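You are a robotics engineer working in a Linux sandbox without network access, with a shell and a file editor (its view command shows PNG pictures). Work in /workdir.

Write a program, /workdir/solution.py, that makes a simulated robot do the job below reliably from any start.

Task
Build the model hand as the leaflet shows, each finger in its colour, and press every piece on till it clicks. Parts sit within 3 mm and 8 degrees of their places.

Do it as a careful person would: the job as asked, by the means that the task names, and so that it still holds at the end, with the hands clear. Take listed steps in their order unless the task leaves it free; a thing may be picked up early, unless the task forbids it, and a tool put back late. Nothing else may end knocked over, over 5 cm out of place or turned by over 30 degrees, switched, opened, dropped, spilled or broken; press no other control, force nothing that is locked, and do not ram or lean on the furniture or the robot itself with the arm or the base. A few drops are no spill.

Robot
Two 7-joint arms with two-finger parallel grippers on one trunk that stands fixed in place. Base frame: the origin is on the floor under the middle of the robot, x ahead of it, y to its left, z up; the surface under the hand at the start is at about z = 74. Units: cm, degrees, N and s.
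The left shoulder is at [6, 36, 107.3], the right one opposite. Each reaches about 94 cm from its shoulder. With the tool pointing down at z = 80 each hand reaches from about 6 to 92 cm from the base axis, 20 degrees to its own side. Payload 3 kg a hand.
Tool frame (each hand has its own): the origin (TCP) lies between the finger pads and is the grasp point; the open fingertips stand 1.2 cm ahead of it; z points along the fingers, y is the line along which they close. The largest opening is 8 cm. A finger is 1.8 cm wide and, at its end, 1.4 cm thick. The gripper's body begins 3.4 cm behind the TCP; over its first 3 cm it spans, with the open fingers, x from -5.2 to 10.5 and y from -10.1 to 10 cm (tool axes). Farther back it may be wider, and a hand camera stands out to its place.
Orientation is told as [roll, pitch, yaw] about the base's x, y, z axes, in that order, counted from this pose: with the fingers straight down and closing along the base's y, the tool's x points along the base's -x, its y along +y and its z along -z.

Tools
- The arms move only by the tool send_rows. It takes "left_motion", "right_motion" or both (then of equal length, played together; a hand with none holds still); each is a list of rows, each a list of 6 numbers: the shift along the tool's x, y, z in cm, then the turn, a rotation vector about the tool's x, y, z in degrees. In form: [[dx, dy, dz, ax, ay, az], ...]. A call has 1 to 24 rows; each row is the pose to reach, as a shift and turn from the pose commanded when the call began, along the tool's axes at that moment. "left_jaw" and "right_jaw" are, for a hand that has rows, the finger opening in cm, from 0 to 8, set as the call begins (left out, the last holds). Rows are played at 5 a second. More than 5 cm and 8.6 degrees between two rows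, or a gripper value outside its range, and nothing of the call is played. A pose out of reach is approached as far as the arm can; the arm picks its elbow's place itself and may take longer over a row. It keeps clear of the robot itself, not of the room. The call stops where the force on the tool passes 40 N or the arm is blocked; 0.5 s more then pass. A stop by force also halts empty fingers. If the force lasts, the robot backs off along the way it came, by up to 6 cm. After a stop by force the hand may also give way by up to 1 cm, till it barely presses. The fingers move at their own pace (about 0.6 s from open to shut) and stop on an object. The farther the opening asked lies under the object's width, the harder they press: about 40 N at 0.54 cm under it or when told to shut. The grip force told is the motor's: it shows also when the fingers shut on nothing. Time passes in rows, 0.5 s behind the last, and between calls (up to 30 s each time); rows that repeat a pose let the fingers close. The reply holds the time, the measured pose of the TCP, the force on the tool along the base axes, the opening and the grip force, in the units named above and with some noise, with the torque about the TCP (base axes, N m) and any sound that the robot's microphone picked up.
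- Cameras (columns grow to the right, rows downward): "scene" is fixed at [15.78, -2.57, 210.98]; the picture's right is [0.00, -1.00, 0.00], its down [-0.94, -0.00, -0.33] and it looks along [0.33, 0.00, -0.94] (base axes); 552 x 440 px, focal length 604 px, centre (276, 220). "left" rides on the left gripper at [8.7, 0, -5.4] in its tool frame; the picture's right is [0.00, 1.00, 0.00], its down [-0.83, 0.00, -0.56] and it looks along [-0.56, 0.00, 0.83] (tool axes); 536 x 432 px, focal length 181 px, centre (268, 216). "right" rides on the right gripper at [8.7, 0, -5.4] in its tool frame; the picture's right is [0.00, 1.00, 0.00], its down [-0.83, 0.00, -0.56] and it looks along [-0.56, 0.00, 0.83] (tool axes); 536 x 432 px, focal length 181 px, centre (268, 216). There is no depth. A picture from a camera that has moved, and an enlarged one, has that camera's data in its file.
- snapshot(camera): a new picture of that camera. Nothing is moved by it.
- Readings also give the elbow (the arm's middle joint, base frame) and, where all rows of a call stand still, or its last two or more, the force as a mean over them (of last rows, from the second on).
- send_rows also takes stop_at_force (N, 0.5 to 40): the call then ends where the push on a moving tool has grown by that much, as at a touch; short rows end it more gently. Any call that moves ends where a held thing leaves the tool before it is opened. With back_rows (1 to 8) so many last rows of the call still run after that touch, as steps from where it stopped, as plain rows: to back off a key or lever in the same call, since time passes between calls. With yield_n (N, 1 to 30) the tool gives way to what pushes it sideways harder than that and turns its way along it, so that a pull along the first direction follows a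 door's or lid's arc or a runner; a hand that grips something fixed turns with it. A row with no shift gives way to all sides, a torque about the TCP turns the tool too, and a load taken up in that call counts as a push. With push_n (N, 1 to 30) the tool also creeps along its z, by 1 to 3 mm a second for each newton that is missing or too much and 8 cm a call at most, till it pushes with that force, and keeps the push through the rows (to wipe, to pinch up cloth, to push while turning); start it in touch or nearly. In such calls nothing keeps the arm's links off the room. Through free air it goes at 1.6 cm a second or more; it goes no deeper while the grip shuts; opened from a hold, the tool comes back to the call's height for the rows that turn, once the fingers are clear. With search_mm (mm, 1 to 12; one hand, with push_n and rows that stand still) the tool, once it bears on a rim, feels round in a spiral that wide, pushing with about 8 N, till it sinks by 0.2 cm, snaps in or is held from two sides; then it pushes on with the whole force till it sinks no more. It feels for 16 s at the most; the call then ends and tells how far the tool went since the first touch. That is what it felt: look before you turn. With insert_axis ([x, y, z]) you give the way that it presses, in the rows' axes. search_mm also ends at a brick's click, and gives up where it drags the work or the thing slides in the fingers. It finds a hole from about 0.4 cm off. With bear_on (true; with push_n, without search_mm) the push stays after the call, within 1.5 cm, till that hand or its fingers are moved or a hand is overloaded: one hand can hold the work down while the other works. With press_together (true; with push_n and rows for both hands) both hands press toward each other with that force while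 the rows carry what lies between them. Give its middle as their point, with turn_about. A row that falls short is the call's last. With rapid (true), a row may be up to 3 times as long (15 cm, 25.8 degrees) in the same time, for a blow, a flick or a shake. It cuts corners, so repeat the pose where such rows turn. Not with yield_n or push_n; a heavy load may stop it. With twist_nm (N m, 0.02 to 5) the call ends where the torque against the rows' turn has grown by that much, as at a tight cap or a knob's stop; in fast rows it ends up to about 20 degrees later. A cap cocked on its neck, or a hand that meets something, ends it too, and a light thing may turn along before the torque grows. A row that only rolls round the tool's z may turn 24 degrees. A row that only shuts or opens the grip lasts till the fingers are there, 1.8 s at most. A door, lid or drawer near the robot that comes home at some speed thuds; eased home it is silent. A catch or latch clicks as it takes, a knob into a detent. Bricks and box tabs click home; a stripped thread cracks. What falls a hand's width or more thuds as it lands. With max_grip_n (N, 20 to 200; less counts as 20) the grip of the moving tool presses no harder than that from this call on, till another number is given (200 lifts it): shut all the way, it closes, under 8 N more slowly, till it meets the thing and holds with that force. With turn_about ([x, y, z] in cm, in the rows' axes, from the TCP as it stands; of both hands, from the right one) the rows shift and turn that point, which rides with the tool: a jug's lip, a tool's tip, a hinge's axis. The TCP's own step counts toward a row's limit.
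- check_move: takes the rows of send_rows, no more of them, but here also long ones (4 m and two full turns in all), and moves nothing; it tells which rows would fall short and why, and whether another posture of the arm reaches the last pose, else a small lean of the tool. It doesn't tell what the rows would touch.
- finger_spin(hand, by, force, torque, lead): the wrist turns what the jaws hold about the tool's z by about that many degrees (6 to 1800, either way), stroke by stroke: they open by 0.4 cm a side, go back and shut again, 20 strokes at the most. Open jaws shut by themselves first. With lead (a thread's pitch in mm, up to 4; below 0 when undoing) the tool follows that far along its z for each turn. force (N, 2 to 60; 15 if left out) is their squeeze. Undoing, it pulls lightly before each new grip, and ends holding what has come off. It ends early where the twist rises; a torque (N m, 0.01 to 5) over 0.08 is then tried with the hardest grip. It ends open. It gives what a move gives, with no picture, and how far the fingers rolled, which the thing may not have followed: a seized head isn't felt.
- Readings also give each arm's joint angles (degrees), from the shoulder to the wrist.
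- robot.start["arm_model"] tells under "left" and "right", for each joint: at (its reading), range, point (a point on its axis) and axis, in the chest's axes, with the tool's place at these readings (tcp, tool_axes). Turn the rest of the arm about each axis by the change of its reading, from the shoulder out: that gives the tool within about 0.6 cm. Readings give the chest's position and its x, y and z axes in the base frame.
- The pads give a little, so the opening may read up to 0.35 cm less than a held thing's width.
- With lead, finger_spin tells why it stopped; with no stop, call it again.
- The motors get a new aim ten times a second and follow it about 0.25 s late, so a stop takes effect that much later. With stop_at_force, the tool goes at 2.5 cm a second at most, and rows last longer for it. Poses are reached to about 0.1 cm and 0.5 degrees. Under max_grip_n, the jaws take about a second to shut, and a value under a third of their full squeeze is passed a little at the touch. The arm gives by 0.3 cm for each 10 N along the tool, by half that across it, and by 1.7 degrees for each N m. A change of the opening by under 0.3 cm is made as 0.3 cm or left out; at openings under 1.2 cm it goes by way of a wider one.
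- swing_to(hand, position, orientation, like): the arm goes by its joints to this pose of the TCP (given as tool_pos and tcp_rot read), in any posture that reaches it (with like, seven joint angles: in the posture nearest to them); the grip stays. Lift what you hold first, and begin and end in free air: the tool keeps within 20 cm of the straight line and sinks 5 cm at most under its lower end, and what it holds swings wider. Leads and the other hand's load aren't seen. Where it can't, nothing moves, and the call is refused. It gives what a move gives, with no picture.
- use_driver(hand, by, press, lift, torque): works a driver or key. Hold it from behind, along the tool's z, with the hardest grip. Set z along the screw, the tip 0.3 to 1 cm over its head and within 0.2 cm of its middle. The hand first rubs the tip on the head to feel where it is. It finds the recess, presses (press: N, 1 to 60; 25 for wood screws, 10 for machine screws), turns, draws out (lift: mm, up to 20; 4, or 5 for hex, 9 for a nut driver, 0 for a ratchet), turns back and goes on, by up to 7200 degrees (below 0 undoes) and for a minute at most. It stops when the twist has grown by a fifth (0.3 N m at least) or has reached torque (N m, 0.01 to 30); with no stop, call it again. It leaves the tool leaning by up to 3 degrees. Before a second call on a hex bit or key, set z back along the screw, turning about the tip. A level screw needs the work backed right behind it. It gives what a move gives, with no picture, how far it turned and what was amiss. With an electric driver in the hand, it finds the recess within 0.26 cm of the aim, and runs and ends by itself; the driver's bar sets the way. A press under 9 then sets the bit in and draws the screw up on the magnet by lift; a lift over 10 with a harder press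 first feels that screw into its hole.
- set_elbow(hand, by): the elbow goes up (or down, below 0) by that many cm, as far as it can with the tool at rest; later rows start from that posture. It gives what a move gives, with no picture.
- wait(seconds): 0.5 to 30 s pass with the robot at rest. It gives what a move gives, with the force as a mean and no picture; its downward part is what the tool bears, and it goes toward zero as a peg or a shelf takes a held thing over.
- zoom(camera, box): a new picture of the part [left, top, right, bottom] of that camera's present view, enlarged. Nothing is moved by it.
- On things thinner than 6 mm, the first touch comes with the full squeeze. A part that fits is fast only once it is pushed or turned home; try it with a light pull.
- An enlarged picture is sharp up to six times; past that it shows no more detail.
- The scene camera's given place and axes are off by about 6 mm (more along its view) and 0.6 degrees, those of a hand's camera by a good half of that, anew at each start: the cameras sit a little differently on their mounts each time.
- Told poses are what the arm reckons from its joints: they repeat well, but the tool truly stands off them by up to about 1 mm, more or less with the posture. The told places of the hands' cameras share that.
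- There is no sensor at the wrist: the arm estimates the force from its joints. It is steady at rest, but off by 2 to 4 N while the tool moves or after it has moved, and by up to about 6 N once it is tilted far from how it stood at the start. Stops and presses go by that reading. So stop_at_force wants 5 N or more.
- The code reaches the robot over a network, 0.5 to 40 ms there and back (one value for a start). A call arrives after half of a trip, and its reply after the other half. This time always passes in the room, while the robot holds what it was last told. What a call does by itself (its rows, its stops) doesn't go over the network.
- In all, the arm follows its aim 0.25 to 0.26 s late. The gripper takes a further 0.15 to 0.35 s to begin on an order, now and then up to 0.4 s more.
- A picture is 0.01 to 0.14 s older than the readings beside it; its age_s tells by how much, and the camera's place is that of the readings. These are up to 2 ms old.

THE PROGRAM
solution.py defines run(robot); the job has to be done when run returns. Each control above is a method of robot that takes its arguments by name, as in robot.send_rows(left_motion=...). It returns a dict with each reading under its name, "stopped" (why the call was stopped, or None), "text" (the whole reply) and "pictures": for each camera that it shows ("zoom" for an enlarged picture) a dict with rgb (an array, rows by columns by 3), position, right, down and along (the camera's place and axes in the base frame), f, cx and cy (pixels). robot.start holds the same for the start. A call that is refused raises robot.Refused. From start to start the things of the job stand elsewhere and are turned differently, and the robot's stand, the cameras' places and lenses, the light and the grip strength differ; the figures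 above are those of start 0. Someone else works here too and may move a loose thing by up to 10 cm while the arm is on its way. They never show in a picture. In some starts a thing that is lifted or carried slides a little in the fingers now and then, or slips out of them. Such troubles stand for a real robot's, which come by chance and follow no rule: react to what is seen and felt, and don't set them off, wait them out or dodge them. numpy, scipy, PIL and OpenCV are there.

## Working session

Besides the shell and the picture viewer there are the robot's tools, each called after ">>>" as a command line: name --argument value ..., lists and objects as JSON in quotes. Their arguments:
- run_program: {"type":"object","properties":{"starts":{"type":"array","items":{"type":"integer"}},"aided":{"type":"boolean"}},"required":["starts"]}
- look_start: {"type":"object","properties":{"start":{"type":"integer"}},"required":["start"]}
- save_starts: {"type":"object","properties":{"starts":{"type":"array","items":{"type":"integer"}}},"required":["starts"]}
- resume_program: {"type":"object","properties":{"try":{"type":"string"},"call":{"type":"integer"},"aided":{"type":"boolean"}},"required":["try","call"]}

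Start 0 reads:
time: 0.0
left_tool_pos: [59.96, 19.62, 105.3]
left_tcp_rot: [0.1, 0.0, -0.1]
left_wrist_force: [0.0, 0.0, 0.0]
left_ft_torque: [0.0, 0.0, 0.0]
left_finger_gap: 8.0
left_gripper_force: 0.0
left_joint angles: [11.7, 3.8, 5.3, 116.6, -0.5, 59.7, 17.1]
left_elbow: [15.88, 33.2, 138.28]
right_tool_pos: [57.84, -23.74, 99.36]
right_tcp_rot: [0.0, 0.0, 0.0]
right_wrist_force: [0.0, 0.0, 0.0]
right_ft_torque: [0.0, 0.0, 0.0]
right_finger_gap: 8.0
right_gripper_force: 0.1
right_joint angles: [8.2, 2.8, 5.1, 127.3, -0.3, 49.9, 13.5]
right_elbow: [15.51, -33.9, 138.51]
chest position: [0.01, 0.01, 107.29]
chest axes: [[1.0, 0.0, 0.0], [0.0, 1.0, 0.0], [0.0, 0.0, 1.0]]
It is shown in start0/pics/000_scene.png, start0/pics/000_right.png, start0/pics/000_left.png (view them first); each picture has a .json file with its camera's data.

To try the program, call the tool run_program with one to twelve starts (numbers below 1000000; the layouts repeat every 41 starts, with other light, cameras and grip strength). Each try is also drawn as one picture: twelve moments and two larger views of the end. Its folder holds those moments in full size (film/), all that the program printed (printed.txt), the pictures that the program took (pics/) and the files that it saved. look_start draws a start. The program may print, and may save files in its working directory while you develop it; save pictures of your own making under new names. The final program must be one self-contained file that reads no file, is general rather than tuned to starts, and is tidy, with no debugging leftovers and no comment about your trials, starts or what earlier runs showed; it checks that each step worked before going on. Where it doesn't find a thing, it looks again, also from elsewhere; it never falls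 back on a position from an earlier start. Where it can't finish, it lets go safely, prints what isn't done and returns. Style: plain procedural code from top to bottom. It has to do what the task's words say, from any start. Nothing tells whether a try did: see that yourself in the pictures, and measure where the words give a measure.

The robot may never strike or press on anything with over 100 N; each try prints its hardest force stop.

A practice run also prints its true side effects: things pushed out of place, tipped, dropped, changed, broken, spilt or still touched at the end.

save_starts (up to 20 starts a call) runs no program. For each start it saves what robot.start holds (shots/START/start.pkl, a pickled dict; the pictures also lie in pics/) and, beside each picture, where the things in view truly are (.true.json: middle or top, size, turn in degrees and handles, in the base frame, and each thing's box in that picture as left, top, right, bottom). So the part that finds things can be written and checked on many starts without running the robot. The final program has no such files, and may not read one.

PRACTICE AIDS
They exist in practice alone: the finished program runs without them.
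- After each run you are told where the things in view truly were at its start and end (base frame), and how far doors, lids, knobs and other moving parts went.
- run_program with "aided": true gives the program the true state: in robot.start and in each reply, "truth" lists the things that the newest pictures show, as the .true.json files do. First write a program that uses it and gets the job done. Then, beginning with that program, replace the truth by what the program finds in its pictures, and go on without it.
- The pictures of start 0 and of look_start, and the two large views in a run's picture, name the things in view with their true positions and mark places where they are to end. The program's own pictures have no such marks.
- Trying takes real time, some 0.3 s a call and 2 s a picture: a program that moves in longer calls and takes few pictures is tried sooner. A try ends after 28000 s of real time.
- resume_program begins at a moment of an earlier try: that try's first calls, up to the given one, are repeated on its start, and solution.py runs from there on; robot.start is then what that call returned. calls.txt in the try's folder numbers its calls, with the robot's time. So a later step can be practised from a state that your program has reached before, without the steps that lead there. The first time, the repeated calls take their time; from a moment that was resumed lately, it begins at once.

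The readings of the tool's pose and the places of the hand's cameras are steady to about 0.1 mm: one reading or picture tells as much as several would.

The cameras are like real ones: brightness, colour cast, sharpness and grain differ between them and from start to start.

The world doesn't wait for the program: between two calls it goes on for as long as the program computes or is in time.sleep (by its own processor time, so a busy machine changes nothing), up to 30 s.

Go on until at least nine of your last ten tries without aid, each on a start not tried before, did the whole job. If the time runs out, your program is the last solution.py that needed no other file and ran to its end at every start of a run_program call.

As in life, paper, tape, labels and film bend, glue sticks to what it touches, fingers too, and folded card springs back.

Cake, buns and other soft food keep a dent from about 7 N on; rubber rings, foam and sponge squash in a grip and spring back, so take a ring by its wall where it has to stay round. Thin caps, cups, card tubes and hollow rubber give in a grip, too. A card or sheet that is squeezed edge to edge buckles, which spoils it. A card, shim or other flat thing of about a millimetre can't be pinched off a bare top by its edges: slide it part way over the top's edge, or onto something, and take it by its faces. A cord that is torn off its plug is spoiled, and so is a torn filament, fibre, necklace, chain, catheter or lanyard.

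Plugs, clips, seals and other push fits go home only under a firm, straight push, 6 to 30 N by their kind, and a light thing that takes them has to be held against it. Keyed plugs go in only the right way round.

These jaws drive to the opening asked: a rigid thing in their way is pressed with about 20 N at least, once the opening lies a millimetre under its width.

```bash
cd /workdir; ls -laR . | head -50; cat start0/pics/*.json; nproc; free -g; python3 -c "import cv2, scipy, numpy; print(cv2.__version__, scipy.__version__, numpy.__version__)"
```

```text
.:
total 16
drwxr-xr-x  4 agent agent 4096 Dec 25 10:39 .
drwxr-xr-x 22 root  root  4096 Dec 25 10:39 ..
drwxr-xr-x  2 agent agent 4096 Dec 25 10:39 pics
drwxr-xr-x  3 agent agent 4096 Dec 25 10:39 start0

./pics:
total 8
drwxr-xr-x 2 agent agent 4096 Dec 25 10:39 .
drwxr-xr-x 4 agent agent 4096 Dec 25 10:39 ..

./start0:
total 12
drwxr-xr-x 3 agent agent 4096 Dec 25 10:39 .
drwxr-xr-x 4 agent agent 4096 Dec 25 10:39 ..
drwxr-xr-x 2 agent agent 4096 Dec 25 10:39 pics

./start0/pics:
total 1004
drwxr-xr-x 2 agent agent   4096 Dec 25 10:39 .
drwxr-xr-x 3 agent agent   4096 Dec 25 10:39 ..
-rw-r--r-- 1 agent agent    192 Jan  1  1970 000_left.json
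-rw-r--r-- 1 agent agent 293985 Jan  1  1970 000_left.png
-rw-r--r-- 1 agent agent    193 Jan  1  1970 000_right.json
-rw-r--r-- 1 agent agent 343693 Jan  1  1970 000_right.png
-rw-r--r-- 1 agent agent    193 Jan  1  1970 000_scene.json
-rw-r--r-- 1 agent agent 366154 Jan  1  1970 000_scene.png
{"position": [51.35, 19.54, 110.63], "right": [0.0029, 1.0, 0.0027], "down": [0.8274, -0.004, 0.5617], "along": [0.5617, 0.0005, -0.8274], "f": 181.4, "cx": 268.0, "cy": 216.0, "age_s": 0.047}{"position": [49.07, -23.74, 104.65], "right": [0.0003, 1.0, 0.0014], "down": [0.8269, -0.001, 0.5623], "along": [0.5623, 0.0011, -0.8269], "f": 181.4, "cx": 268.0, "cy": 216.0, "age_s": 0.026}{"position": [15.78, -2.57, 210.98], "right": [0.0039, -1.0, 0.0], "down": [-0.9446, -0.0037, -0.3282], "along": [0.3282, 0.0013, -0.9446], "f": 604.4, "cx": 276.0, "cy": 220.0, "age_s": 0.047}2
               total        used        free      shared  buff/cache   available
Mem:               3           0           3           0           0           3
Swap:              0           0           0
4.12.0 1.16.1 2.3.5
```

View /workdir/start0/pics/000_scene.png

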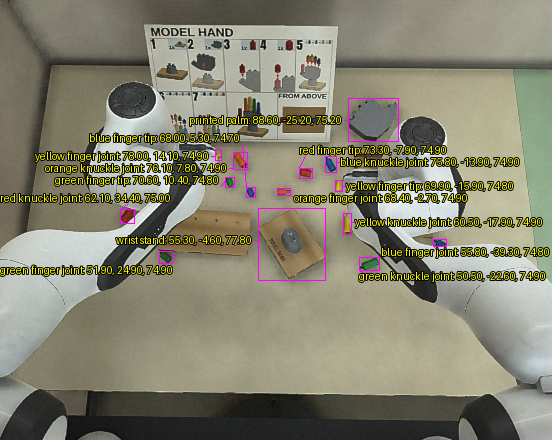

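View /workdir/start0/pics/000_right.png

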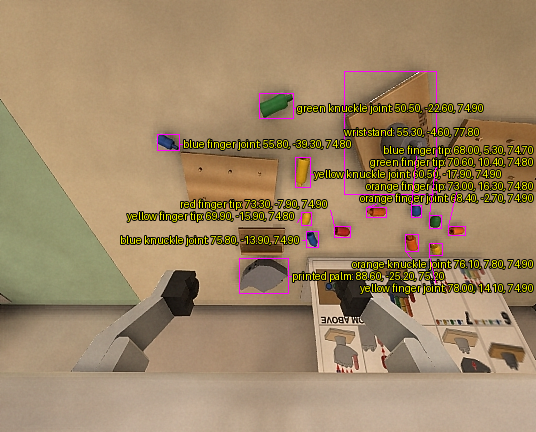

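View /workdir/start0/pics/000_left.png

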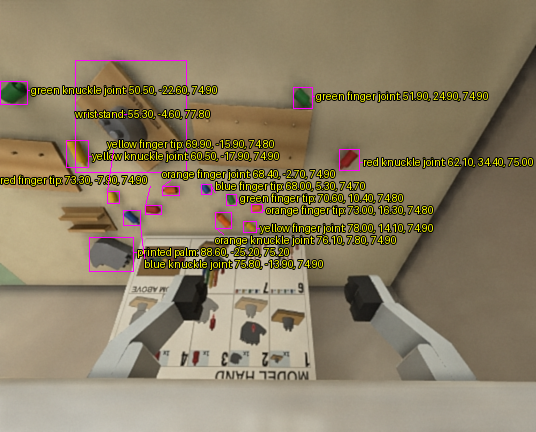

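>>> save_starts --starts '[0,1,2,3,4,5,6,7,8,9,10,11,12,13,14,15,16,17,18,19]'

```text
shots/0: start.pkl, pics/000_scene.true.json, pics/000_right.true.json, pics/000_left.true.json
shots/1: start.pkl, pics/000_scene.true.json, pics/000_right.true.json, pics/000_left.true.json
shots/2: start.pkl, pics/000_scene.true.json, pics/000_right.true.json, pics/000_left.true.json
shots/3: start.pkl, pics/000_scene.true.json, pics/000_right.true.json, pics/000_left.true.json
shots/4: start.pkl, pics/000_scene.true.json, pics/000_right.true.json, pics/000_left.true.json
shots/5: start.pkl, pics/000_scene.true.json, pics/000_right.true.json, pics/000_left.true.json
shots/6: start.pkl, pics/000_scene.true.json, pics/000_right.true.json, pics/000_left.true.json
shots/7: start.pkl, pics/000_scene.true.json, pics/000_right.true.json, pics/000_left.true.json
shots/8: start.pkl, pics/000_scene.true.json, pics/000_right.true.json, pics/000_left.true.json
shots/9: start.pkl, pics/000_scene.true.json, pics/000_right.true.json, pics/000_left.true.json
shots/10: start.pkl, pics/000_scene.true.json, pics/000_right.true.json, pics/000_left.true.json
shots/11: start.pkl, pics/000_scene.true.json, pics/000_right.true.json, pics/000_left.true.json
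shots/12: start.pkl, pics/000_scene.true.json, pics/000_right.true.json, pics/000_left.true.json
shots/13: start.pkl, pics/000_scene.true.json, pics/000_right.true.json, pics/000_left.true.json
shots/14: start.pkl, pics/000_scene.true.json, pics/000_right.true.json, pics/000_left.true.json
shots/15: start.pkl, pics/000_scene.true.json, pics/000_right.true.json, pics/000_left.true.json
shots/16: start.pkl, pics/000_scene.true.json, pics/000_right.true.json, pics/000_left.true.json
shots/17: start.pkl, pics/000_scene.true.json, pics/000_right.true.json, pics/000_left.true.json
shots/18: start.pkl, pics/000_scene.true.json, pics/000_right.true.json, pics/000_left.true.json
shots/19: start.pkl, pics/000_scene.true.json, pics/000_right.true.json, pics/000_left.true.json
```

>>> look_start --start 1

```text
time: 0.0
left_tool_pos: [51.97, 26.37, 108.74]
left_tcp_rot: [0.0, 0.0, 0.1]
left_wrist_force: [0.0, 0.0, 0.0]
left_ft_torque: [0.0, 0.0, 0.0]
left_finger_gap: 8.0
left_gripper_force: 0.0
left_joint angles: [5.8, -14.1, 5.7, 131.7, 1.6, 62.3, 10.7]
left_elbow: [6.21, 35.19, 139.9]
right_tool_pos: [40.64, -5.92, 107.26]
right_tcp_rot: [0.0, 0.0, 0.0]
right_wrist_force: [0.0, 0.0, 0.0]
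right_ft_torque: [0.0, 0.0, 0.0]
right_finger_gap: 8.0
right_gripper_force: 0.0
right_joint angles: [31.3, -15.4, 9.1, 135.1, 2.8, 60.2, 38.8]
right_elbow: [4.93, -35.19, 139.9]
chest position: [0.0, -0.01, 107.31]
chest axes: [[1.0, 0.0, 0.0], [0.0, 1.0, 0.0], [0.0, 0.0, 1.0]]
pictures: runs/002_start1/pics/000_scene.png, runs/002_start1/pics/000_right.png, runs/002_start1/pics/000_left.png
```

```bash
cd /workdir; ls -R shots/0 runs; cat shots/0/pics/000_scene.true.json; python3 -c "
import pickle
d=pickle.load(open('shots/0/start.pkl','rb'))
for k,v in d.items():
    if k=='pictures':
        for c,p in v.items(): print(c,{a:(b if a!='rgb' else b.shape) for a,b in p.items()})
    else: print(k,repr(v))
"
```

```text
runs:
002_start1

runs/002_start1:
pics

runs/002_start1/pics:
000_left.json
000_left.png
000_right.json
000_right.png
000_scene.json
000_scene.png

shots/0:
pics
start.pkl

shots/0/pics:
000_left.json
000_left.png
000_left.true.json
000_right.json
000_right.png
000_right.true.json
000_scene.json
000_scene.png
000_scene.true.json
{"time_s": 0.0, "things": [{"name": "wrist stand", "centre": [55.3, -4.6, 77.8], "size": [14.0, 10.0, 7.6], "yaw": -148.0, "tilt": 0, "foot_top_z": [74.0, 81.6], "box": [258, 208, 325, 280]}, {"name": "printed palm", "centre": [88.6, -25.2, 75.2], "size": [12.6, 2.4, 9.5], "yaw": 135.0, "tilt": 90, "foot_top_z": [74.0, 76.4], "box": [348, 98, 398, 141]}, {"name": "red knuckle joint", "centre": [62.1, 34.4, 75.0], "size": [2.2, 2.1, 3.9], "yaw": 57.0, "tilt": 89, "foot_top_z": [74.0, 76.1], "box": [120, 209, 134, 223]}, {"name": "red finger tip", "centre": [73.3, -7.9, 74.9], "size": [2.0, 1.9, 3.0], "yaw": 170.0, "tilt": 92, "foot_top_z": [73.6, 76.3], "box": [299, 168, 312, 178]}, {"name": "orange knuckle joint", "centre": [76.1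, 7.8, 74.9], "size": [2.0, 1.9, 4.5], "yaw": -56.0, "tilt": 90, "foot_top_z": [74.0, 75.9], "box": [233, 152, 247, 169]}, {"name": "orange finger joint", "centre": [68.4, -2.7, 74.9], "size": [1.8, 1.8, 3.2], "yaw": 2.0, "tilt": 89, "foot_top_z": [74.0, 75.8], "box": [277, 188, 290, 195]}, {"name": "orange finger tip", "centre": [73.0, 16.3, 74.8], "size": [1.7, 1.6, 2.4], "yaw": -172.0, "tilt": 92, "foot_top_z": [73.9, 75.6]}, {"name": "yellow knuckle joint", "centre": [60.5, -17.9, 74.9], "size": [2.0, 1.9, 4.9], "yaw": 86.0, "tilt": 90, "foot_top_z": [74.0, 75.9], "box": [343, 213, 351, 234]}, {"name": "yellow finger joint", "centre": [78.0, 14.1, 74.9], "size": [1.8, 1.8, 3.5], "yaw": -46.0, "tilt": 89, "foot_top_z": [74.0, 75.8], "box": [215, 149, 221, 160]}, {"name": "yellow finger tip", "centre": [69.9, -15.9, 74.8], "size": [1.7, 1.6, 2.5], "yaw": -98.0, "tilt": 92, "foot_top_z": [73.9, 75.6], "box": [335, 180, 342, 191]}, {"name": "green knuckle joint", "centre": [50.5, -22.6, 74.9], "size": [2.0, 1.9, 4.6], "yaw": -157.0, "tilt": 90, "foot_top_z": [74.0, 75.9], "box": [359, 257, 379, 270]}, {"name": "green finger joint", "centre": [51.9, 24.9, 74.9], "size": [1.8, 1.8, 3.3], "yaw": 142.0, "tilt": 89, "foot_top_z": [74.0, 75.8], "box": [159, 251, 172, 263]}, {"name": "green finger tip", "centre": [70.6, 10.4, 74.8], "size": [1.7, 1.6, 2.4], "yaw": -73.0, "tilt": 92, "foot_top_z": [73.9, 75.6], "box": [225, 177, 234, 187]}, {"name": "blue knuckle joint", "centre": [75.8, -13.9, 74.9], "size": [1.9, 1.8, 3.9], "yaw": 118.0, "tilt": 89, "foot_top_z": [74.0, 75.8], "box": [325, 156, 336, 172]}, {"name": "blue finger joint", "centre": [55.8, -39.3, 74.8], "size": [1.7, 1.7, 2.9], "yaw": 149.0, "tilt": 89, "foot_top_z": [74.0, 75.7], "box": [433, 239, 446, 246]}, {"name":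 "blue finger tip", "centre": [68.0, 5.3, 74.7], "size": [1.6, 1.5, 2.2], "yaw": -64.0, "tilt": 93, "foot_top_z": [73.9, 75.5], "box": [246, 187, 255, 197]}]}stopped None
text 'time: 0.0\nleft_tool_pos: [59.96, 19.62, 105.3]\nleft_tcp_rot: [0.1, 0.0, -0.1]\nleft_wrist_force: [0.0, 0.0, 0.0]\nleft_ft_torque: [0.0, 0.0, 0.0]\nleft_finger_gap: 8.0\nleft_gripper_force: 0.0\nleft_joint angles: [11.7, 3.8, 5.3, 116.6, -0.5, 59.7, 17.1]\nleft_elbow: [15.88, 33.2, 138.28]\nright_tool_pos: [57.84, -23.74, 99.36]\nright_tcp_rot: [0.0, 0.0, 0.0]\nright_wrist_force: [0.0, 0.0, 0.0]\nright_ft_torque: [0.0, 0.0, 0.0]\nright_finger_gap: 8.0\nright_gripper_force: 0.1\nright_joint angles: [8.2, 2.8, 5.1, 127.3, -0.3, 49.9, 13.5]\nright_elbow: [15.51, -33.9, 138.51]\nchest position: [0.01, 0.01, 107.29]\nchest axes: [[1.0, 0.0, 0.0], [0.0, 1.0, 0.0], [0.0, 0.0, 1.0]]'
time 0.0
left_tool_pos [59.96, 19.62, 105.3]
left_tcp_rot [0.1, 0.0, -0.1]
left_wrist_force [0.0, 0.0, 0.0]
left_ft_torque [0.0, 0.0, 0.0]
left_finger_gap 8.0
left_gripper_force 0.0
left_joint angles [11.7, 3.8, 5.3, 116.6, -0.5, 59.7, 17.1]
left_elbow [15.88, 33.2, 138.28]
right_tool_pos [57.84, -23.74, 99.36]
right_tcp_rot [0.0, 0.0, 0.0]
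right_wrist_force [0.0, 0.0, 0.0]
right_ft_torque [0.0, 0.0, 0.0]
right_finger_gap 8.0
right_gripper_force 0.1
right_joint angles [8.2, 2.8, 5.1, 127.3, -0.3, 49.9, 13.5]
right_elbow [15.51, -33.9, 138.51]
chest position [0.01, 0.01, 107.29]
chest axes [[1.0, 0.0, 0.0], [0.0, 1.0, 0.0], [0.0, 0.0, 1.0]]
scene {'position': array([ 15.78,  -2.57, 210.98]), 'right': array([ 0.0039, -1.    ,  0.    ]), 'down': array([-0.9446, -0.0037, -0.3282]), 'along': array([ 0.3282,  0.0013, -0.9446]), 'f': 604.4, 'cx': 276.0, 'cy': 220.0, 'age_s': 0.047, 'rgb': (440, 552, 3)}
right {'position': array([ 49.07, -23.74, 104.65]), 'right': array([3.0e-04, 1.0e+00, 1.4e-03]), 'down': array([ 0.8269, -0.001 ,  0.5623]), 'along': array([ 0.5623,  0.0011, -0.8269]), 'f': 181.4, 'cx': 268.0, 'cy': 216.0, 'age_s': 0.026, 'rgb': (432, 536, 3)}
left {'position': array([ 51.35,  19.54, 110.63]), 'right': array([0.0029, 1.    , 0.0027]), 'down': array([ 0.8274, -0.004 ,  0.5617]), 'along': array([ 5.617e-01,  5.000e-04, -8.274e-01]), 'f': 181.4, 'cx': 268.0, 'cy': 216.0, 'age_s': 0.047, 'rgb': (432, 536, 3)}
arm_model {'left': {'at': [11.67, 3.8, 5.32, 116.56, -0.48, 59.7, 17.11], 'range': [[-164.0, 164.0], [-99.0, 99.0], [-164.0, 164.0], [6.0, 174.0], [-164.0, 164.0], [-33.0, 179.0], [-209.0, 119.0]], 'point': [[6.0, 36.0, 0.0], [6.0, 36.0, 0.0], [8.05, 35.58, 31.53], [15.92, 33.17, 30.99], [51.58, 22.2, 18.71], [51.58, 22.2, 18.71], [59.99, 19.61, 8.01]], 'axis': [[0.0, 0.0, -1.0], [0.2023, 0.9793, 0.0], [-0.0649, 0.0134, -0.9978], [0.292, 0.9564, -0.0061], [-0.8246, 0.255, 0.5051], [0.2961, 0.9552, 0.0011], [0.0002, -0.0013, 1.0]], 'slides': [False, False, False, False, False, False, False], 'tcp': [59.98, 19.63, -1.99], 'tool_axes': [[-1.0, 0.002, 0.0002], [0.002, 1.0, 0.0013], [-0.0002, 0.0013,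 -1.0]]}, 'right': {'at': [8.24, 2.79, 5.11, 127.27, -0.34, 49.93, 13.53], 'range': [[-164.0, 164.0], [-99.0, 99.0], [-164.0, 164.0], [6.0, 174.0], [-164.0, 164.0], [-33.0, 179.0], [-209.0, 119.0]], 'point': [[6.0, -36.0, 0.0], [6.0, -36.0, 0.0], [7.52, -35.78, 31.56], [15.54, -33.88, 31.16], [49.29, -25.79, 12.77], [49.29, -25.79, 12.77], [57.84, -23.73, 2.07]], 'axis': [[0.0, 0.0, 1.0], [-0.1433, 0.9897, 0.0], [0.0481, 0.007, 0.9988], [-0.2308, 0.973, 0.0043], [0.7442, 0.1794, -0.6434], [-0.2345, 0.9721, -0.0002], [0.0004, -0.0002, -1.0]], 'slides': [False, False, False, False, False, False, False], 'tcp': [57.85, -23.73, -7.93], 'tool_axes': [[-1.0, -0.0006, -0.0004], [-0.0006, 1.0, -0.0002], [0.0004, -0.0002, -1.0]]}}
```

View /workdir/runs/002_start1/pics/000_scene.png

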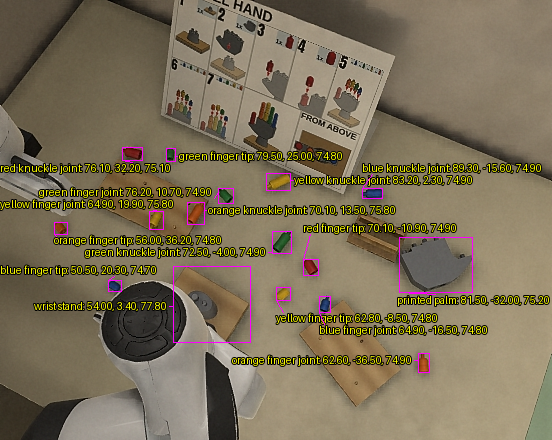

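```bash
cd /workdir; mkdir -p tmp; cat > tmp/mont.py <<'E'
import pickle,cv2,numpy as np,sys
for g in range(2):
    ims=[]
    for s in range(g*9,g*9+9):
        d=pickle.load(open(f'shots/{s}/start.pkl','rb'))
        im=d['pictures']['scene']['rgb'][:,:,::-1].copy()
        cv2.putText(im,str(s),(5,25),0,1,(0,0,255),2)
        ims.append(im)
        p=d['pictures']['scene']
        print(s,p['position'],p['along'],p['f'],im.shape,d['pictures']['left']['f'],d['pictures']['left']['rgb'].shape, d['left_tool_pos'],d['right_tool_pos'])
    ims=[cv2.resize(i,(552,440)) for i in ims]
    cv2.imwrite(f'tmp/m{g}.png',np.vstack([np.hstack(ims[i*3:i*3+3]) for i in range(3)]))
E
python3 tmp/mont.py
```

```text
0 [ 15.78  -2.57 210.98] [ 0.3282  0.0013 -0.9446] 604.4 (440, 552, 3) 181.4 (432, 536, 3) [59.96, 19.62, 105.3] [57.84, -23.74, 99.36]
1 [ 35.62 -20.21 183.25] [ 0.3394  0.1737 -0.9245] 601.5 (440, 552, 3) 181.4 (432, 536, 3) [51.97, 26.37, 108.74] [40.64, -5.92, 107.26]
2 [ 42.99 -18.08 181.35] [ 0.2768  0.1169 -0.9538] 566.0 (440, 552, 3) 181.4 (432, 536, 3) [61.71, 27.8, 99.51] [53.32, -17.15, 106.88]
3 [ 29.37   4.06 180.73] [ 0.3046 -0.0455 -0.9514] 598.1 (440, 552, 3) 181.4 (432, 536, 3) [64.11, 27.53, 104.07] [49.4, -24.96, 103.94]
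4 [ 22.21 -64.83 143.93] [ 0.4128  0.615  -0.6719] 544.0 (440, 552, 3) 181.4 (432, 536, 3) [48.74, 19.76, 101.05] [52.38, -17.65, 103.03]
5 [ 43.68   0.99 183.84] [ 0.2441 -0.0798 -0.9665] 604.4 (440, 552, 3) 181.4 (432, 536, 3) [59.14, 16.56, 106.52] [61.82, -32.67, 107.85]
6 [ 25.63 -17.35 214.15] [ 0.2849  0.0969 -0.9536] 604.4 (440, 552, 3) 181.4 (432, 536, 3) [54.91, 33.87, 98.99] [49.37, -18.03, 106.4]
7 [ 36.76  10.95 187.26] [ 0.2473 -0.1947 -0.9492] 541.2 (440, 552, 3) 181.4 (432, 536, 3) [45.8, 24.29, 103.26] [61.98, -29.35, 106.17]
8 [ 38.98   3.52 178.38] [ 0.2145  0.0209 -0.9765] 489.1 (440, 552, 3) 181.4 (432, 536, 3) [56.05, 35.17, 106.06] [52.36, -17.31, 108.52]
9 [ 30.07 -94.93 124.54] [ 0.3778  0.8379 -0.394 ] 497.8 (440, 552, 3) 181.4 (432, 536, 3) [65.3, 22.31, 100.88] [62.27, -29.78, 101.88]
10 [ 38.53  -8.27 184.58] [ 0.2336  0.1283 -0.9638] 524.2 (440, 552, 3) 181.4 (432, 536, 3) [52.04, 33.44, 99.94] [55.32, -12.16, 102.1]
11 [ 13.42 -80.14 111.1 ] [ 0.5824  0.7558 -0.2993] 553.1 (440, 552, 3) 181.4 (432, 536, 3) [53.5, 16.65, 107.33] [54.35, -28.4, 100.03]
12 [ 40.15  -7.64 181.72] [ 0.1936  0.0399 -0.9803] 486.1 (440, 552, 3) 181.4 (432, 536, 3) [48.16, 28.61, 105.21] [54.15, -16.02, 101.61]
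13 [ 42.37  -9.57 181.82] [ 0.2462  0.085  -0.9655] 506.0 (440, 552, 3) 181.4 (432, 536, 3) [56.76, 28.32, 100.74] [52.09, -16.29, 103.82]
14 [ 36.86  -8.77 171.48] [ 0.3635 -0.0395 -0.9308] 561.8 (440, 552, 3) 181.4 (432, 536, 3) [50.81, 18.5, 108.34] [50.96, -31.16, 109.11]
15 [ 40.32  19.12 183.39] [ 0.1592 -0.1349 -0.978 ] 435.8 (440, 552, 3) 181.4 (432, 536, 3) [47.47, 33.27, 107.18] [59.49, -15.56, 105.04]
16 [ 40.32 -17.65 180.52] [ 0.165   0.0913 -0.9821] 458.2 (440, 552, 3) 181.4 (432, 536, 3) [48.76, 17.42, 108.77] [51.01, -19.41, 105.95]
17 [   0.8  -110.81  139.27] [ 0.4143  0.8178 -0.3995] 604.4 (440, 552, 3) 181.4 (432, 536, 3) [52.01, 26.07, 106.39] [60.05, -24.72, 99.03]
```

View /workdir/tmp/m0.png

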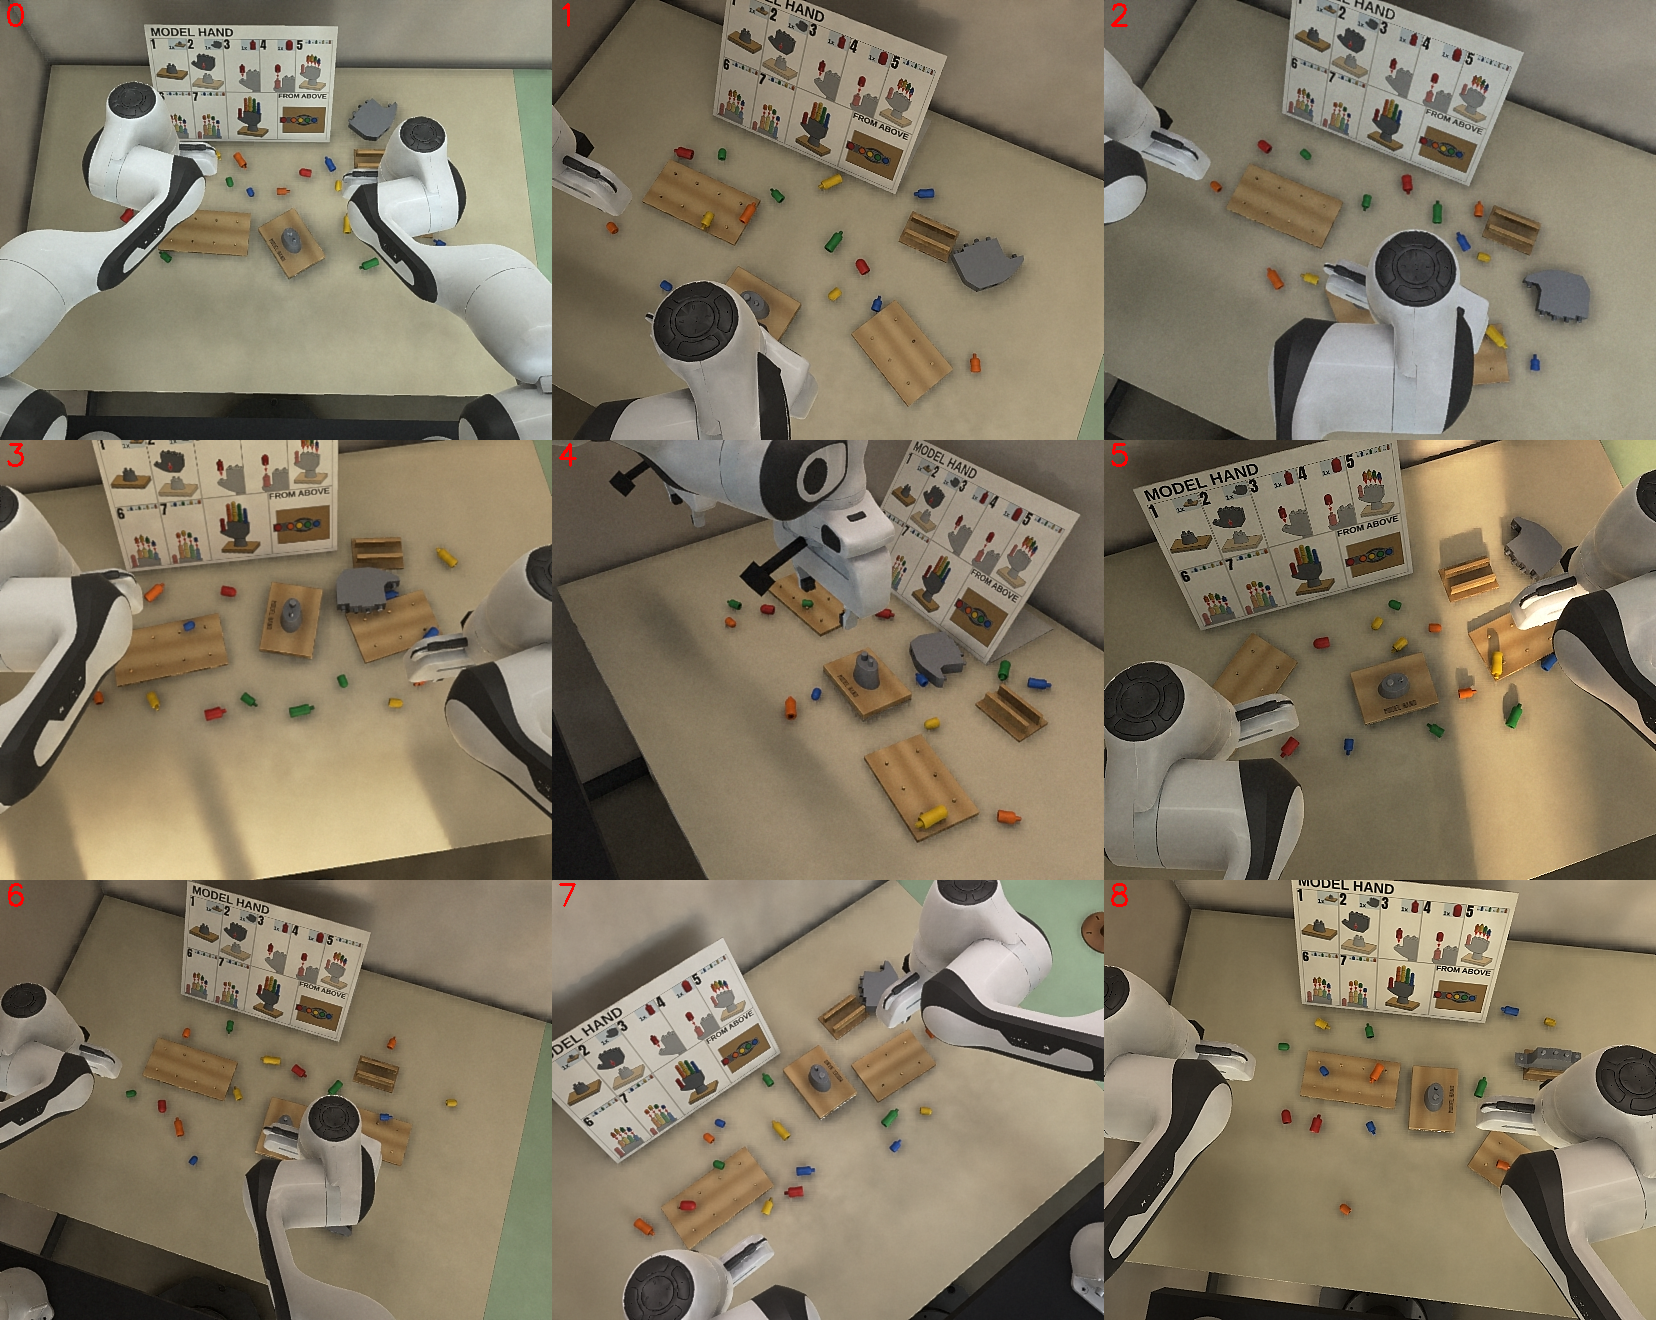

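View /workdir/tmp/m1.png

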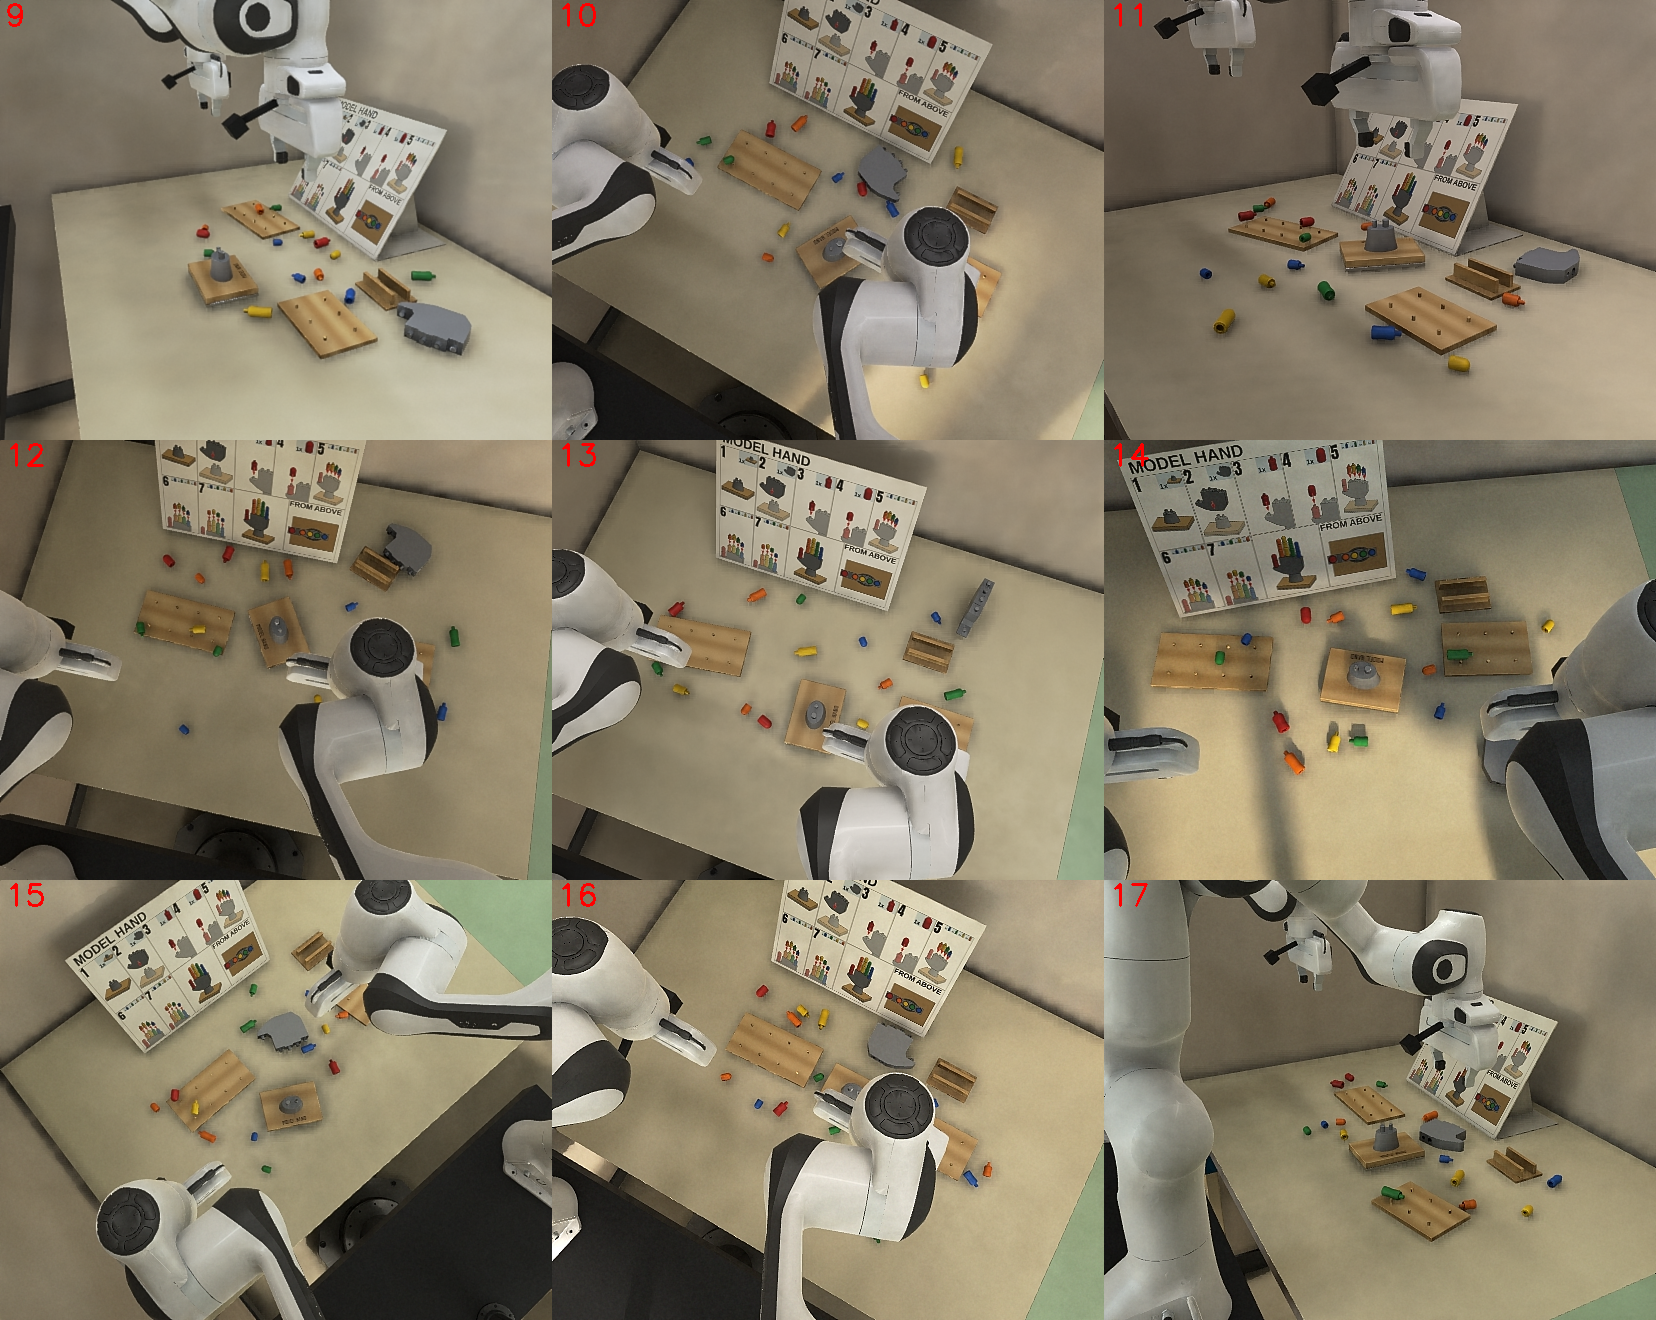

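>>> save_starts --starts '[20,21,22,23,24,25,26,27,28,29,30,31,32,33,34,35,36,37,38,39]'

```text
shots/20: start.pkl, pics/000_scene.true.json, pics/000_right.true.json, pics/000_left.true.json
shots/21: start.pkl, pics/000_scene.true.json, pics/000_right.true.json, pics/000_left.true.json
shots/22: start.pkl, pics/000_scene.true.json, pics/000_right.true.json, pics/000_left.true.json
shots/23: start.pkl, pics/000_scene.true.json, pics/000_right.true.json, pics/000_left.true.json
shots/24: start.pkl, pics/000_scene.true.json, pics/000_right.true.json, pics/000_left.true.json
shots/25: start.pkl, pics/000_scene.true.json, pics/000_right.true.json, pics/000_left.true.json
shots/26: start.pkl, pics/000_scene.true.json, pics/000_right.true.json, pics/000_left.true.json
shots/27: start.pkl, pics/000_scene.true.json, pics/000_right.true.json, pics/000_left.true.json
shots/28: start.pkl, pics/000_scene.true.json, pics/000_right.true.json, pics/000_left.true.json
shots/29: start.pkl, pics/000_scene.true.json, pics/000_right.true.json, pics/000_left.true.json
shots/30: start.pkl, pics/000_scene.true.json, pics/000_right.true.json, pics/000_left.true.json
shots/31: start.pkl, pics/000_scene.true.json, pics/000_right.true.json, pics/000_left.true.json
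shots/32: start.pkl, pics/000_scene.true.json, pics/000_right.true.json, pics/000_left.true.json
shots/33: start.pkl, pics/000_scene.true.json, pics/000_right.true.json, pics/000_left.true.json
shots/34: start.pkl, pics/000_scene.true.json, pics/000_right.true.json, pics/000_left.true.json
shots/35: start.pkl, pics/000_scene.true.json, pics/000_right.true.json, pics/000_left.true.json
shots/36: start.pkl, pics/000_scene.true.json, pics/000_right.true.json, pics/000_left.true.json
shots/37: start.pkl, pics/000_scene.true.json, pics/000_right.true.json, pics/000_left.true.json
shots/38: start.pkl, pics/000_scene.true.json, pics/000_right.true.json, pics/000_left.true.json
shots/39: start.pkl, pics/000_scene.true.json, pics/000_right.true.json, pics/000_left.true.json
```

>>> save_starts --starts '[40,41,42]'

```text
shots/40: start.pkl, pics/000_scene.true.json, pics/000_right.true.json, pics/000_left.true.json
shots/41: start.pkl, pics/000_scene.true.json, pics/000_right.true.json, pics/000_left.true.json
shots/42: start.pkl, pics/000_scene.true.json, pics/000_right.true.json, pics/000_left.true.json
```

```bash
cd /workdir; cat > tmp/tab.py <<'E'
import json,glob,numpy as np,collections
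def truth(s):
    T={}
    for c in ['scene','left','right']:
        for t in json.load(open(f'shots/{s}/pics/000_{c}.true.json'))['things']:
            T.setdefault(t['name'],t)
    return T
if __name__=='__main__':
  sizes=collections.defaultdict(set)
  for s in range(43):
    T=truth(s)
    st=T.get('wrist stand'); p=T.get('printed palm')
    P=np.array([t['centre'] for n,t in T.items() if 'joint' in n or 'tip' in n])
    odd=[(n.replace(' finger','').replace(' joint',''),t['centre'][2],t['tilt']) for n,t in T.items() if ('joint' in n or 'tip' in n) and (abs(t['tilt']-90)>4)]
    print(s,len(T),'stand',st and (st['centre'],st['yaw']),'palm',p and (p['centre'],p['yaw'],p['tilt']),'x',P[:,0].min(),P[:,0].max(),'y',P[:,1].min(),P[:,1].max(),'onboard',(P[:,2]>st['centre'][2]-2.3).sum(),odd)
    for n,t in T.items(): sizes[n].add(tuple(t['size']))
  for n,v in sizes.items(): print(n,v)
E
python3 tmp/tab.py
```

```text
0 16 stand ([55.3, -4.6, 77.8], -148.0) palm ([88.6, -25.2, 75.2], 135.0, 90) x 50.5 78.0 y -39.3 34.4 onboard 0 []
1 16 stand ([54.0, 3.4, 77.8], -95.0) palm ([81.5, -32.0, 75.2], 133.0, 90) x 50.5 89.3 y -36.5 36.2 onboard 2 []
2 16 stand ([57.8, -9.4, 77.8], 136.0) palm ([72.2, -41.7, 75.2], -82.0, 90) x 54.4 83.0 y -42.2 28.1 onboard 1 []
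3 16 stand ([71.6, -4.3, 77.8], 162.0) palm ([75.1, -19.7, 75.8], 86.0, 84) x 52.8 81.7 y -36.7 33.2 onboard 2 []
4 16 stand ([65.1, -10.7, 77.8], -95.0) palm ([80.1, -13.5, 75.2], 64.0, 90) x 51.0 90.6 y -43.8 24.1 onboard 2 []
5 16 stand ([65.3, -9.2, 77.8], -92.0) palm ([83.6, -43.2, 75.2], -161.0, 90) x 45.7 80.8 y -38.6 28.3 onboard 1 []
6 16 stand ([60.8, -8.0, 77.8], 2.0) palm ([46.8, -24.9, 75.2], 62.0, 90) x 47.5 90.6 y -44.1 29.7 onboard 1 []
7 16 stand ([70.5, -13.2, 77.8], -1.0) palm ([81.1, -38.5, 75.5], 139.0, 87) x 49.4 78.2 y -40.6 33.6 onboard 2 []
8 16 stand ([62.7, -4.0, 77.8], 2.0) palm ([73.1, -26.7, 79.3], -90.0, 0) x 37.3 85.3 y -38.5 30.4 onboard 3 []
9 16 stand ([54.8, -14.0, 77.8], 88.0) palm ([81.0, -42.9, 75.2], -62.0, 90) x 56.1 91.2 y -29.1 14.7 onboard 1 [('green', 75.1, 82)]
10 16 stand ([59.0, 1.5, 77.8], 151.0) palm ([79.5, 0.0, 75.2], 64.0, 90) x 44.3 90.9 y -26.8 39.9 onboard 1 []
11 16 stand ([70.6, -6.0, 77.8], 152.0) palm ([90.3, -27.7, 75.2], -171.0, 90) x 38.5 78.4 y -40.0 37.8 onboard 2 []
12 16 stand ([67.6, -1.6, 77.8], -149.0) palm ([92.9, -25.9, 75.5], -125.0, 86) x 42.1 83.4 y -40.3 28.7 onboard 3 []
13 16 stand ([59.6, -1.2, 77.8], 5.0) palm ([92.7, -26.2, 78.7], -9.0, 0) x 54.8 89.5 y -28.9 36.6 onboard 0 []
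14 16 stand ([70.8, -9.4, 77.8], 75.0) palm ([53.6, -34.4, 75.2], 70.0, 90) x 57.4 91.7 y -44.9 16.3 onboard 3 []
15 16 stand ([52.7, 3.0, 77.8], -118.0) palm ([68.6, -7.7, 75.2], -111.0, 90) x 44.8 83.0 y -46.8 29.2 onboard 2 []
16 16 stand ([61.8, -11.6, 77.8], -89.0) palm ([76.9, -14.6, 75.2], 87.0, 90) x 37.5 74.7 y -46.2 20.1 onboard 0 []
17 16 stand ([55.3, -7.3, 77.8], -3.0) palm ([71.1, -7.2, 75.2], 105.0, 90) x 43.6 80.1 y -39.3 36.6 onboard 1 []
18 16 stand ([56.6, -16.4, 77.8], 156.0) palm ([81.5, -28.3, 79.3], -90.0, 0) x 50.7 84.7 y -38.2 29.3 onboard 1 [('orange tip', 75.0, 130)]
19 16 stand ([68.2, -8.0, 77.8], -18.0) palm ([81.4, -6.9, 75.2], -101.0, 90) x 47.0 82.6 y -42.8 31.2 onboard 1 []
20 16 stand ([61.8, -1.7, 77.8], -115.0) palm ([63.8, -16.3, 75.3], 6.0, 89) x 46.6 75.1 y -40.4 32.5 onboard 1 []
21 16 stand ([67.5, -2.9, 77.8], -93.0) palm ([88.3, -16.4, 75.6], -19.0, 88) x 54.4 82.4 y -35.6 34.9 onboard 0 []
22 16 stand ([68.2, -10.8, 77.8], -93.0) palm ([84.9, -22.9, 78.7], -5.0, 0) x 57.2 81.9 y -46.0 29.2 onboard 1 []
23 16 stand ([54.1, -4.6, 77.8], 19.0) palm ([72.6, -14.3, 75.2], 163.0, 90) x 48.5 88.2 y -41.4 36.1 onboard 0 [('green knuckle', 75.2, 110)]
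24 16 stand ([59.4, 10.1, 77.8], 178.0) palm ([65.8, -5.9, 75.7], -94.0, 90) x 49.3 86.7 y -29.1 29.7 onboard 2 []
25 16 stand ([52.6, -11.6, 77.8], -105.0) palm ([69.0, -15.4, 75.2], 38.0, 90) x 43.2 83.3 y -39.4 29.3 onboard 3 []
26 16 stand ([45.2, 13.7, 77.8], -96.0) palm ([78.5, -33.2, 75.2], -107.0, 90) x 40.8 77.6 y -36.9 36.5 onboard 2 []
27 16 stand ([60.9, -12.7, 77.8], 83.0) palm ([89.8, -27.9, 75.5], 94.0, 94) x 51.1 83.7 y -45.5 21.5 onboard 1 []
28 16 stand ([68.1, -17.6, 77.8], 169.0) palm ([88.9, -30.8, 75.5], 62.0, 94) x 50.2 81.4 y -47.0 29.5 onboard 1 []
29 16 stand ([67.9, -6.3, 77.8], 91.0) palm ([81.6, -14.3, 75.2], 102.0, 90) x 47.9 92.4 y -47.2 27.2 onboard 0 []
30 16 stand ([61.8, -5.3, 77.8], -81.0) palm ([76.3, -15.2, 78.8], -125.0, 13) x 44.6 78.6 y -40.8 37.0 onboard 2 []
31 16 stand ([38.9, 13.5, 77.8], -95.0) palm ([87.8, -21.2, 75.6], 38.0, 93) x 49.8 79.0 y -31.9 25.6 onboard 0 [('blue', 75.4, 0)]
32 16 stand ([69.3, -2.7, 77.8], 34.0) palm ([83.3, -36.0, 75.2], 12.0, 90) x 54.0 81.9 y -35.6 26.9 onboard 4 []
33 16 stand ([55.5, -8.3, 77.8], 3.0) palm ([79.7, -34.9, 75.2], 96.0, 90) x 50.1 83.3 y -38.3 34.5 onboard 2 []
34 16 stand ([74.3, -12.0, 77.8], 102.0) palm ([62.1, -10.4, 75.2], 94.0, 90) x 49.0 83.8 y -40.5 34.4 onboard 0 []
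35 16 stand ([63.3, 1.4, 77.8], -172.0) palm ([81.6, -31.8, 75.2], 39.0, 90) x 49.1 81.2 y -30.3 46.1 onboard 1 []
36 16 stand ([52.8, -14.5, 77.8], 83.0) palm ([92.3, -21.3, 78.7], 83.0, 0) x 41.7 81.5 y -49.0 30.8 onboard 2 []
37 16 stand ([51.8, -5.8, 77.8], 137.0) palm ([87.8, -24.6, 78.7], -116.0, 0) x 48.7 79.2 y -38.7 26.4 onboard 1 [('yellow knuckle', 75.3, 109)]
38 16 stand ([56.1, -5.8, 77.8], 87.0) palm ([65.7, -19.8, 75.2], 3.0, 90) x 43.8 77.9 y -39.2 29.1 onboard 1 []
39 16 stand ([50.0, -8.1, 77.8], 136.0) palm ([86.1, -29.7, 75.2], -50.0, 90) x 49.9 77.7 y -45.0 28.2 onboard 0 [('yellow knuckle', 75.5, 74)]
40 16 stand ([65.5, -10.0, 77.8], -90.0) palm ([62.6, -51.2, 75.2], -154.0, 90) x 53.9 82.3 y -44.8 25.0 onboard 2 []
41 16 stand ([55.3, -4.6, 77.8], -148.0) palm ([88.7, -25.2, 75.2], 135.0, 90) x 50.5 78.0 y -39.3 34.4 onboard 0 []
42 16 stand ([54.0, 3.4, 77.8], -95.0) palm ([81.5, -32.0, 75.2], 133.0, 90) x 50.5 89.3 y -36.5 36.2 onboard 2 []
wrist stand {(14.0, 10.0, 7.6)}
printed palm {(12.6, 2.4, 9.5)}
red knuckle joint {(2.2, 2.1, 3.9)}
red finger tip {(2.0, 1.9, 3.0)}
orange knuckle joint {(2.0, 1.9, 4.5)}
orange finger joint {(1.8, 1.8, 3.2)}
orange finger tip {(1.7, 1.6, 2.4)}
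yellow knuckle joint {(2.0, 1.9, 4.9)}
yellow finger joint {(1.8, 1.8, 3.5)}
yellow finger tip {(1.7, 1.6, 2.5)}
green knuckle joint {(2.0, 1.9, 4.6)}
green finger joint {(1.8, 1.8, 3.3)}
green finger tip {(1.7, 1.6, 2.4)}
blue knuckle joint {(1.9, 1.8, 3.9)}
blue finger joint {(1.7, 1.7, 2.9)}
blue finger tip {(1.6, 1.5, 2.2)}
```

```bash
cd /workdir; cat > solution.py <<'E'
import numpy as np, cv2
def run(robot):
    def z(cam, box, name):
        r = robot.zoom(camera=cam, box=box)
        p = r['pictures']['zoom']
        print(name, {k:(v if k!='rgb' else v.shape) for k,v in p.items()})
        cv2.imwrite(name+'.png', p['rgb'][:,:,::-1])
        return r
    r=z('scene',[140,15,345,150],'leaf')
    print(r['text']); print(r.keys())
    z('scene',[148,35,240,95],'leafA')
    z('scene',[222,35,335,95],'leafB')
    z('scene',[148,88,240,145],'leafC')
    z('scene',[228,88,335,145],'leafD')
    z('scene',[250,200,335,285],'stand')
    z('scene',[335,90,415,175],'palm')
    z('right',[230,70,330,190],'parts')
    print(robot.start.get('truth'))
E
```

```text
(no output)
```

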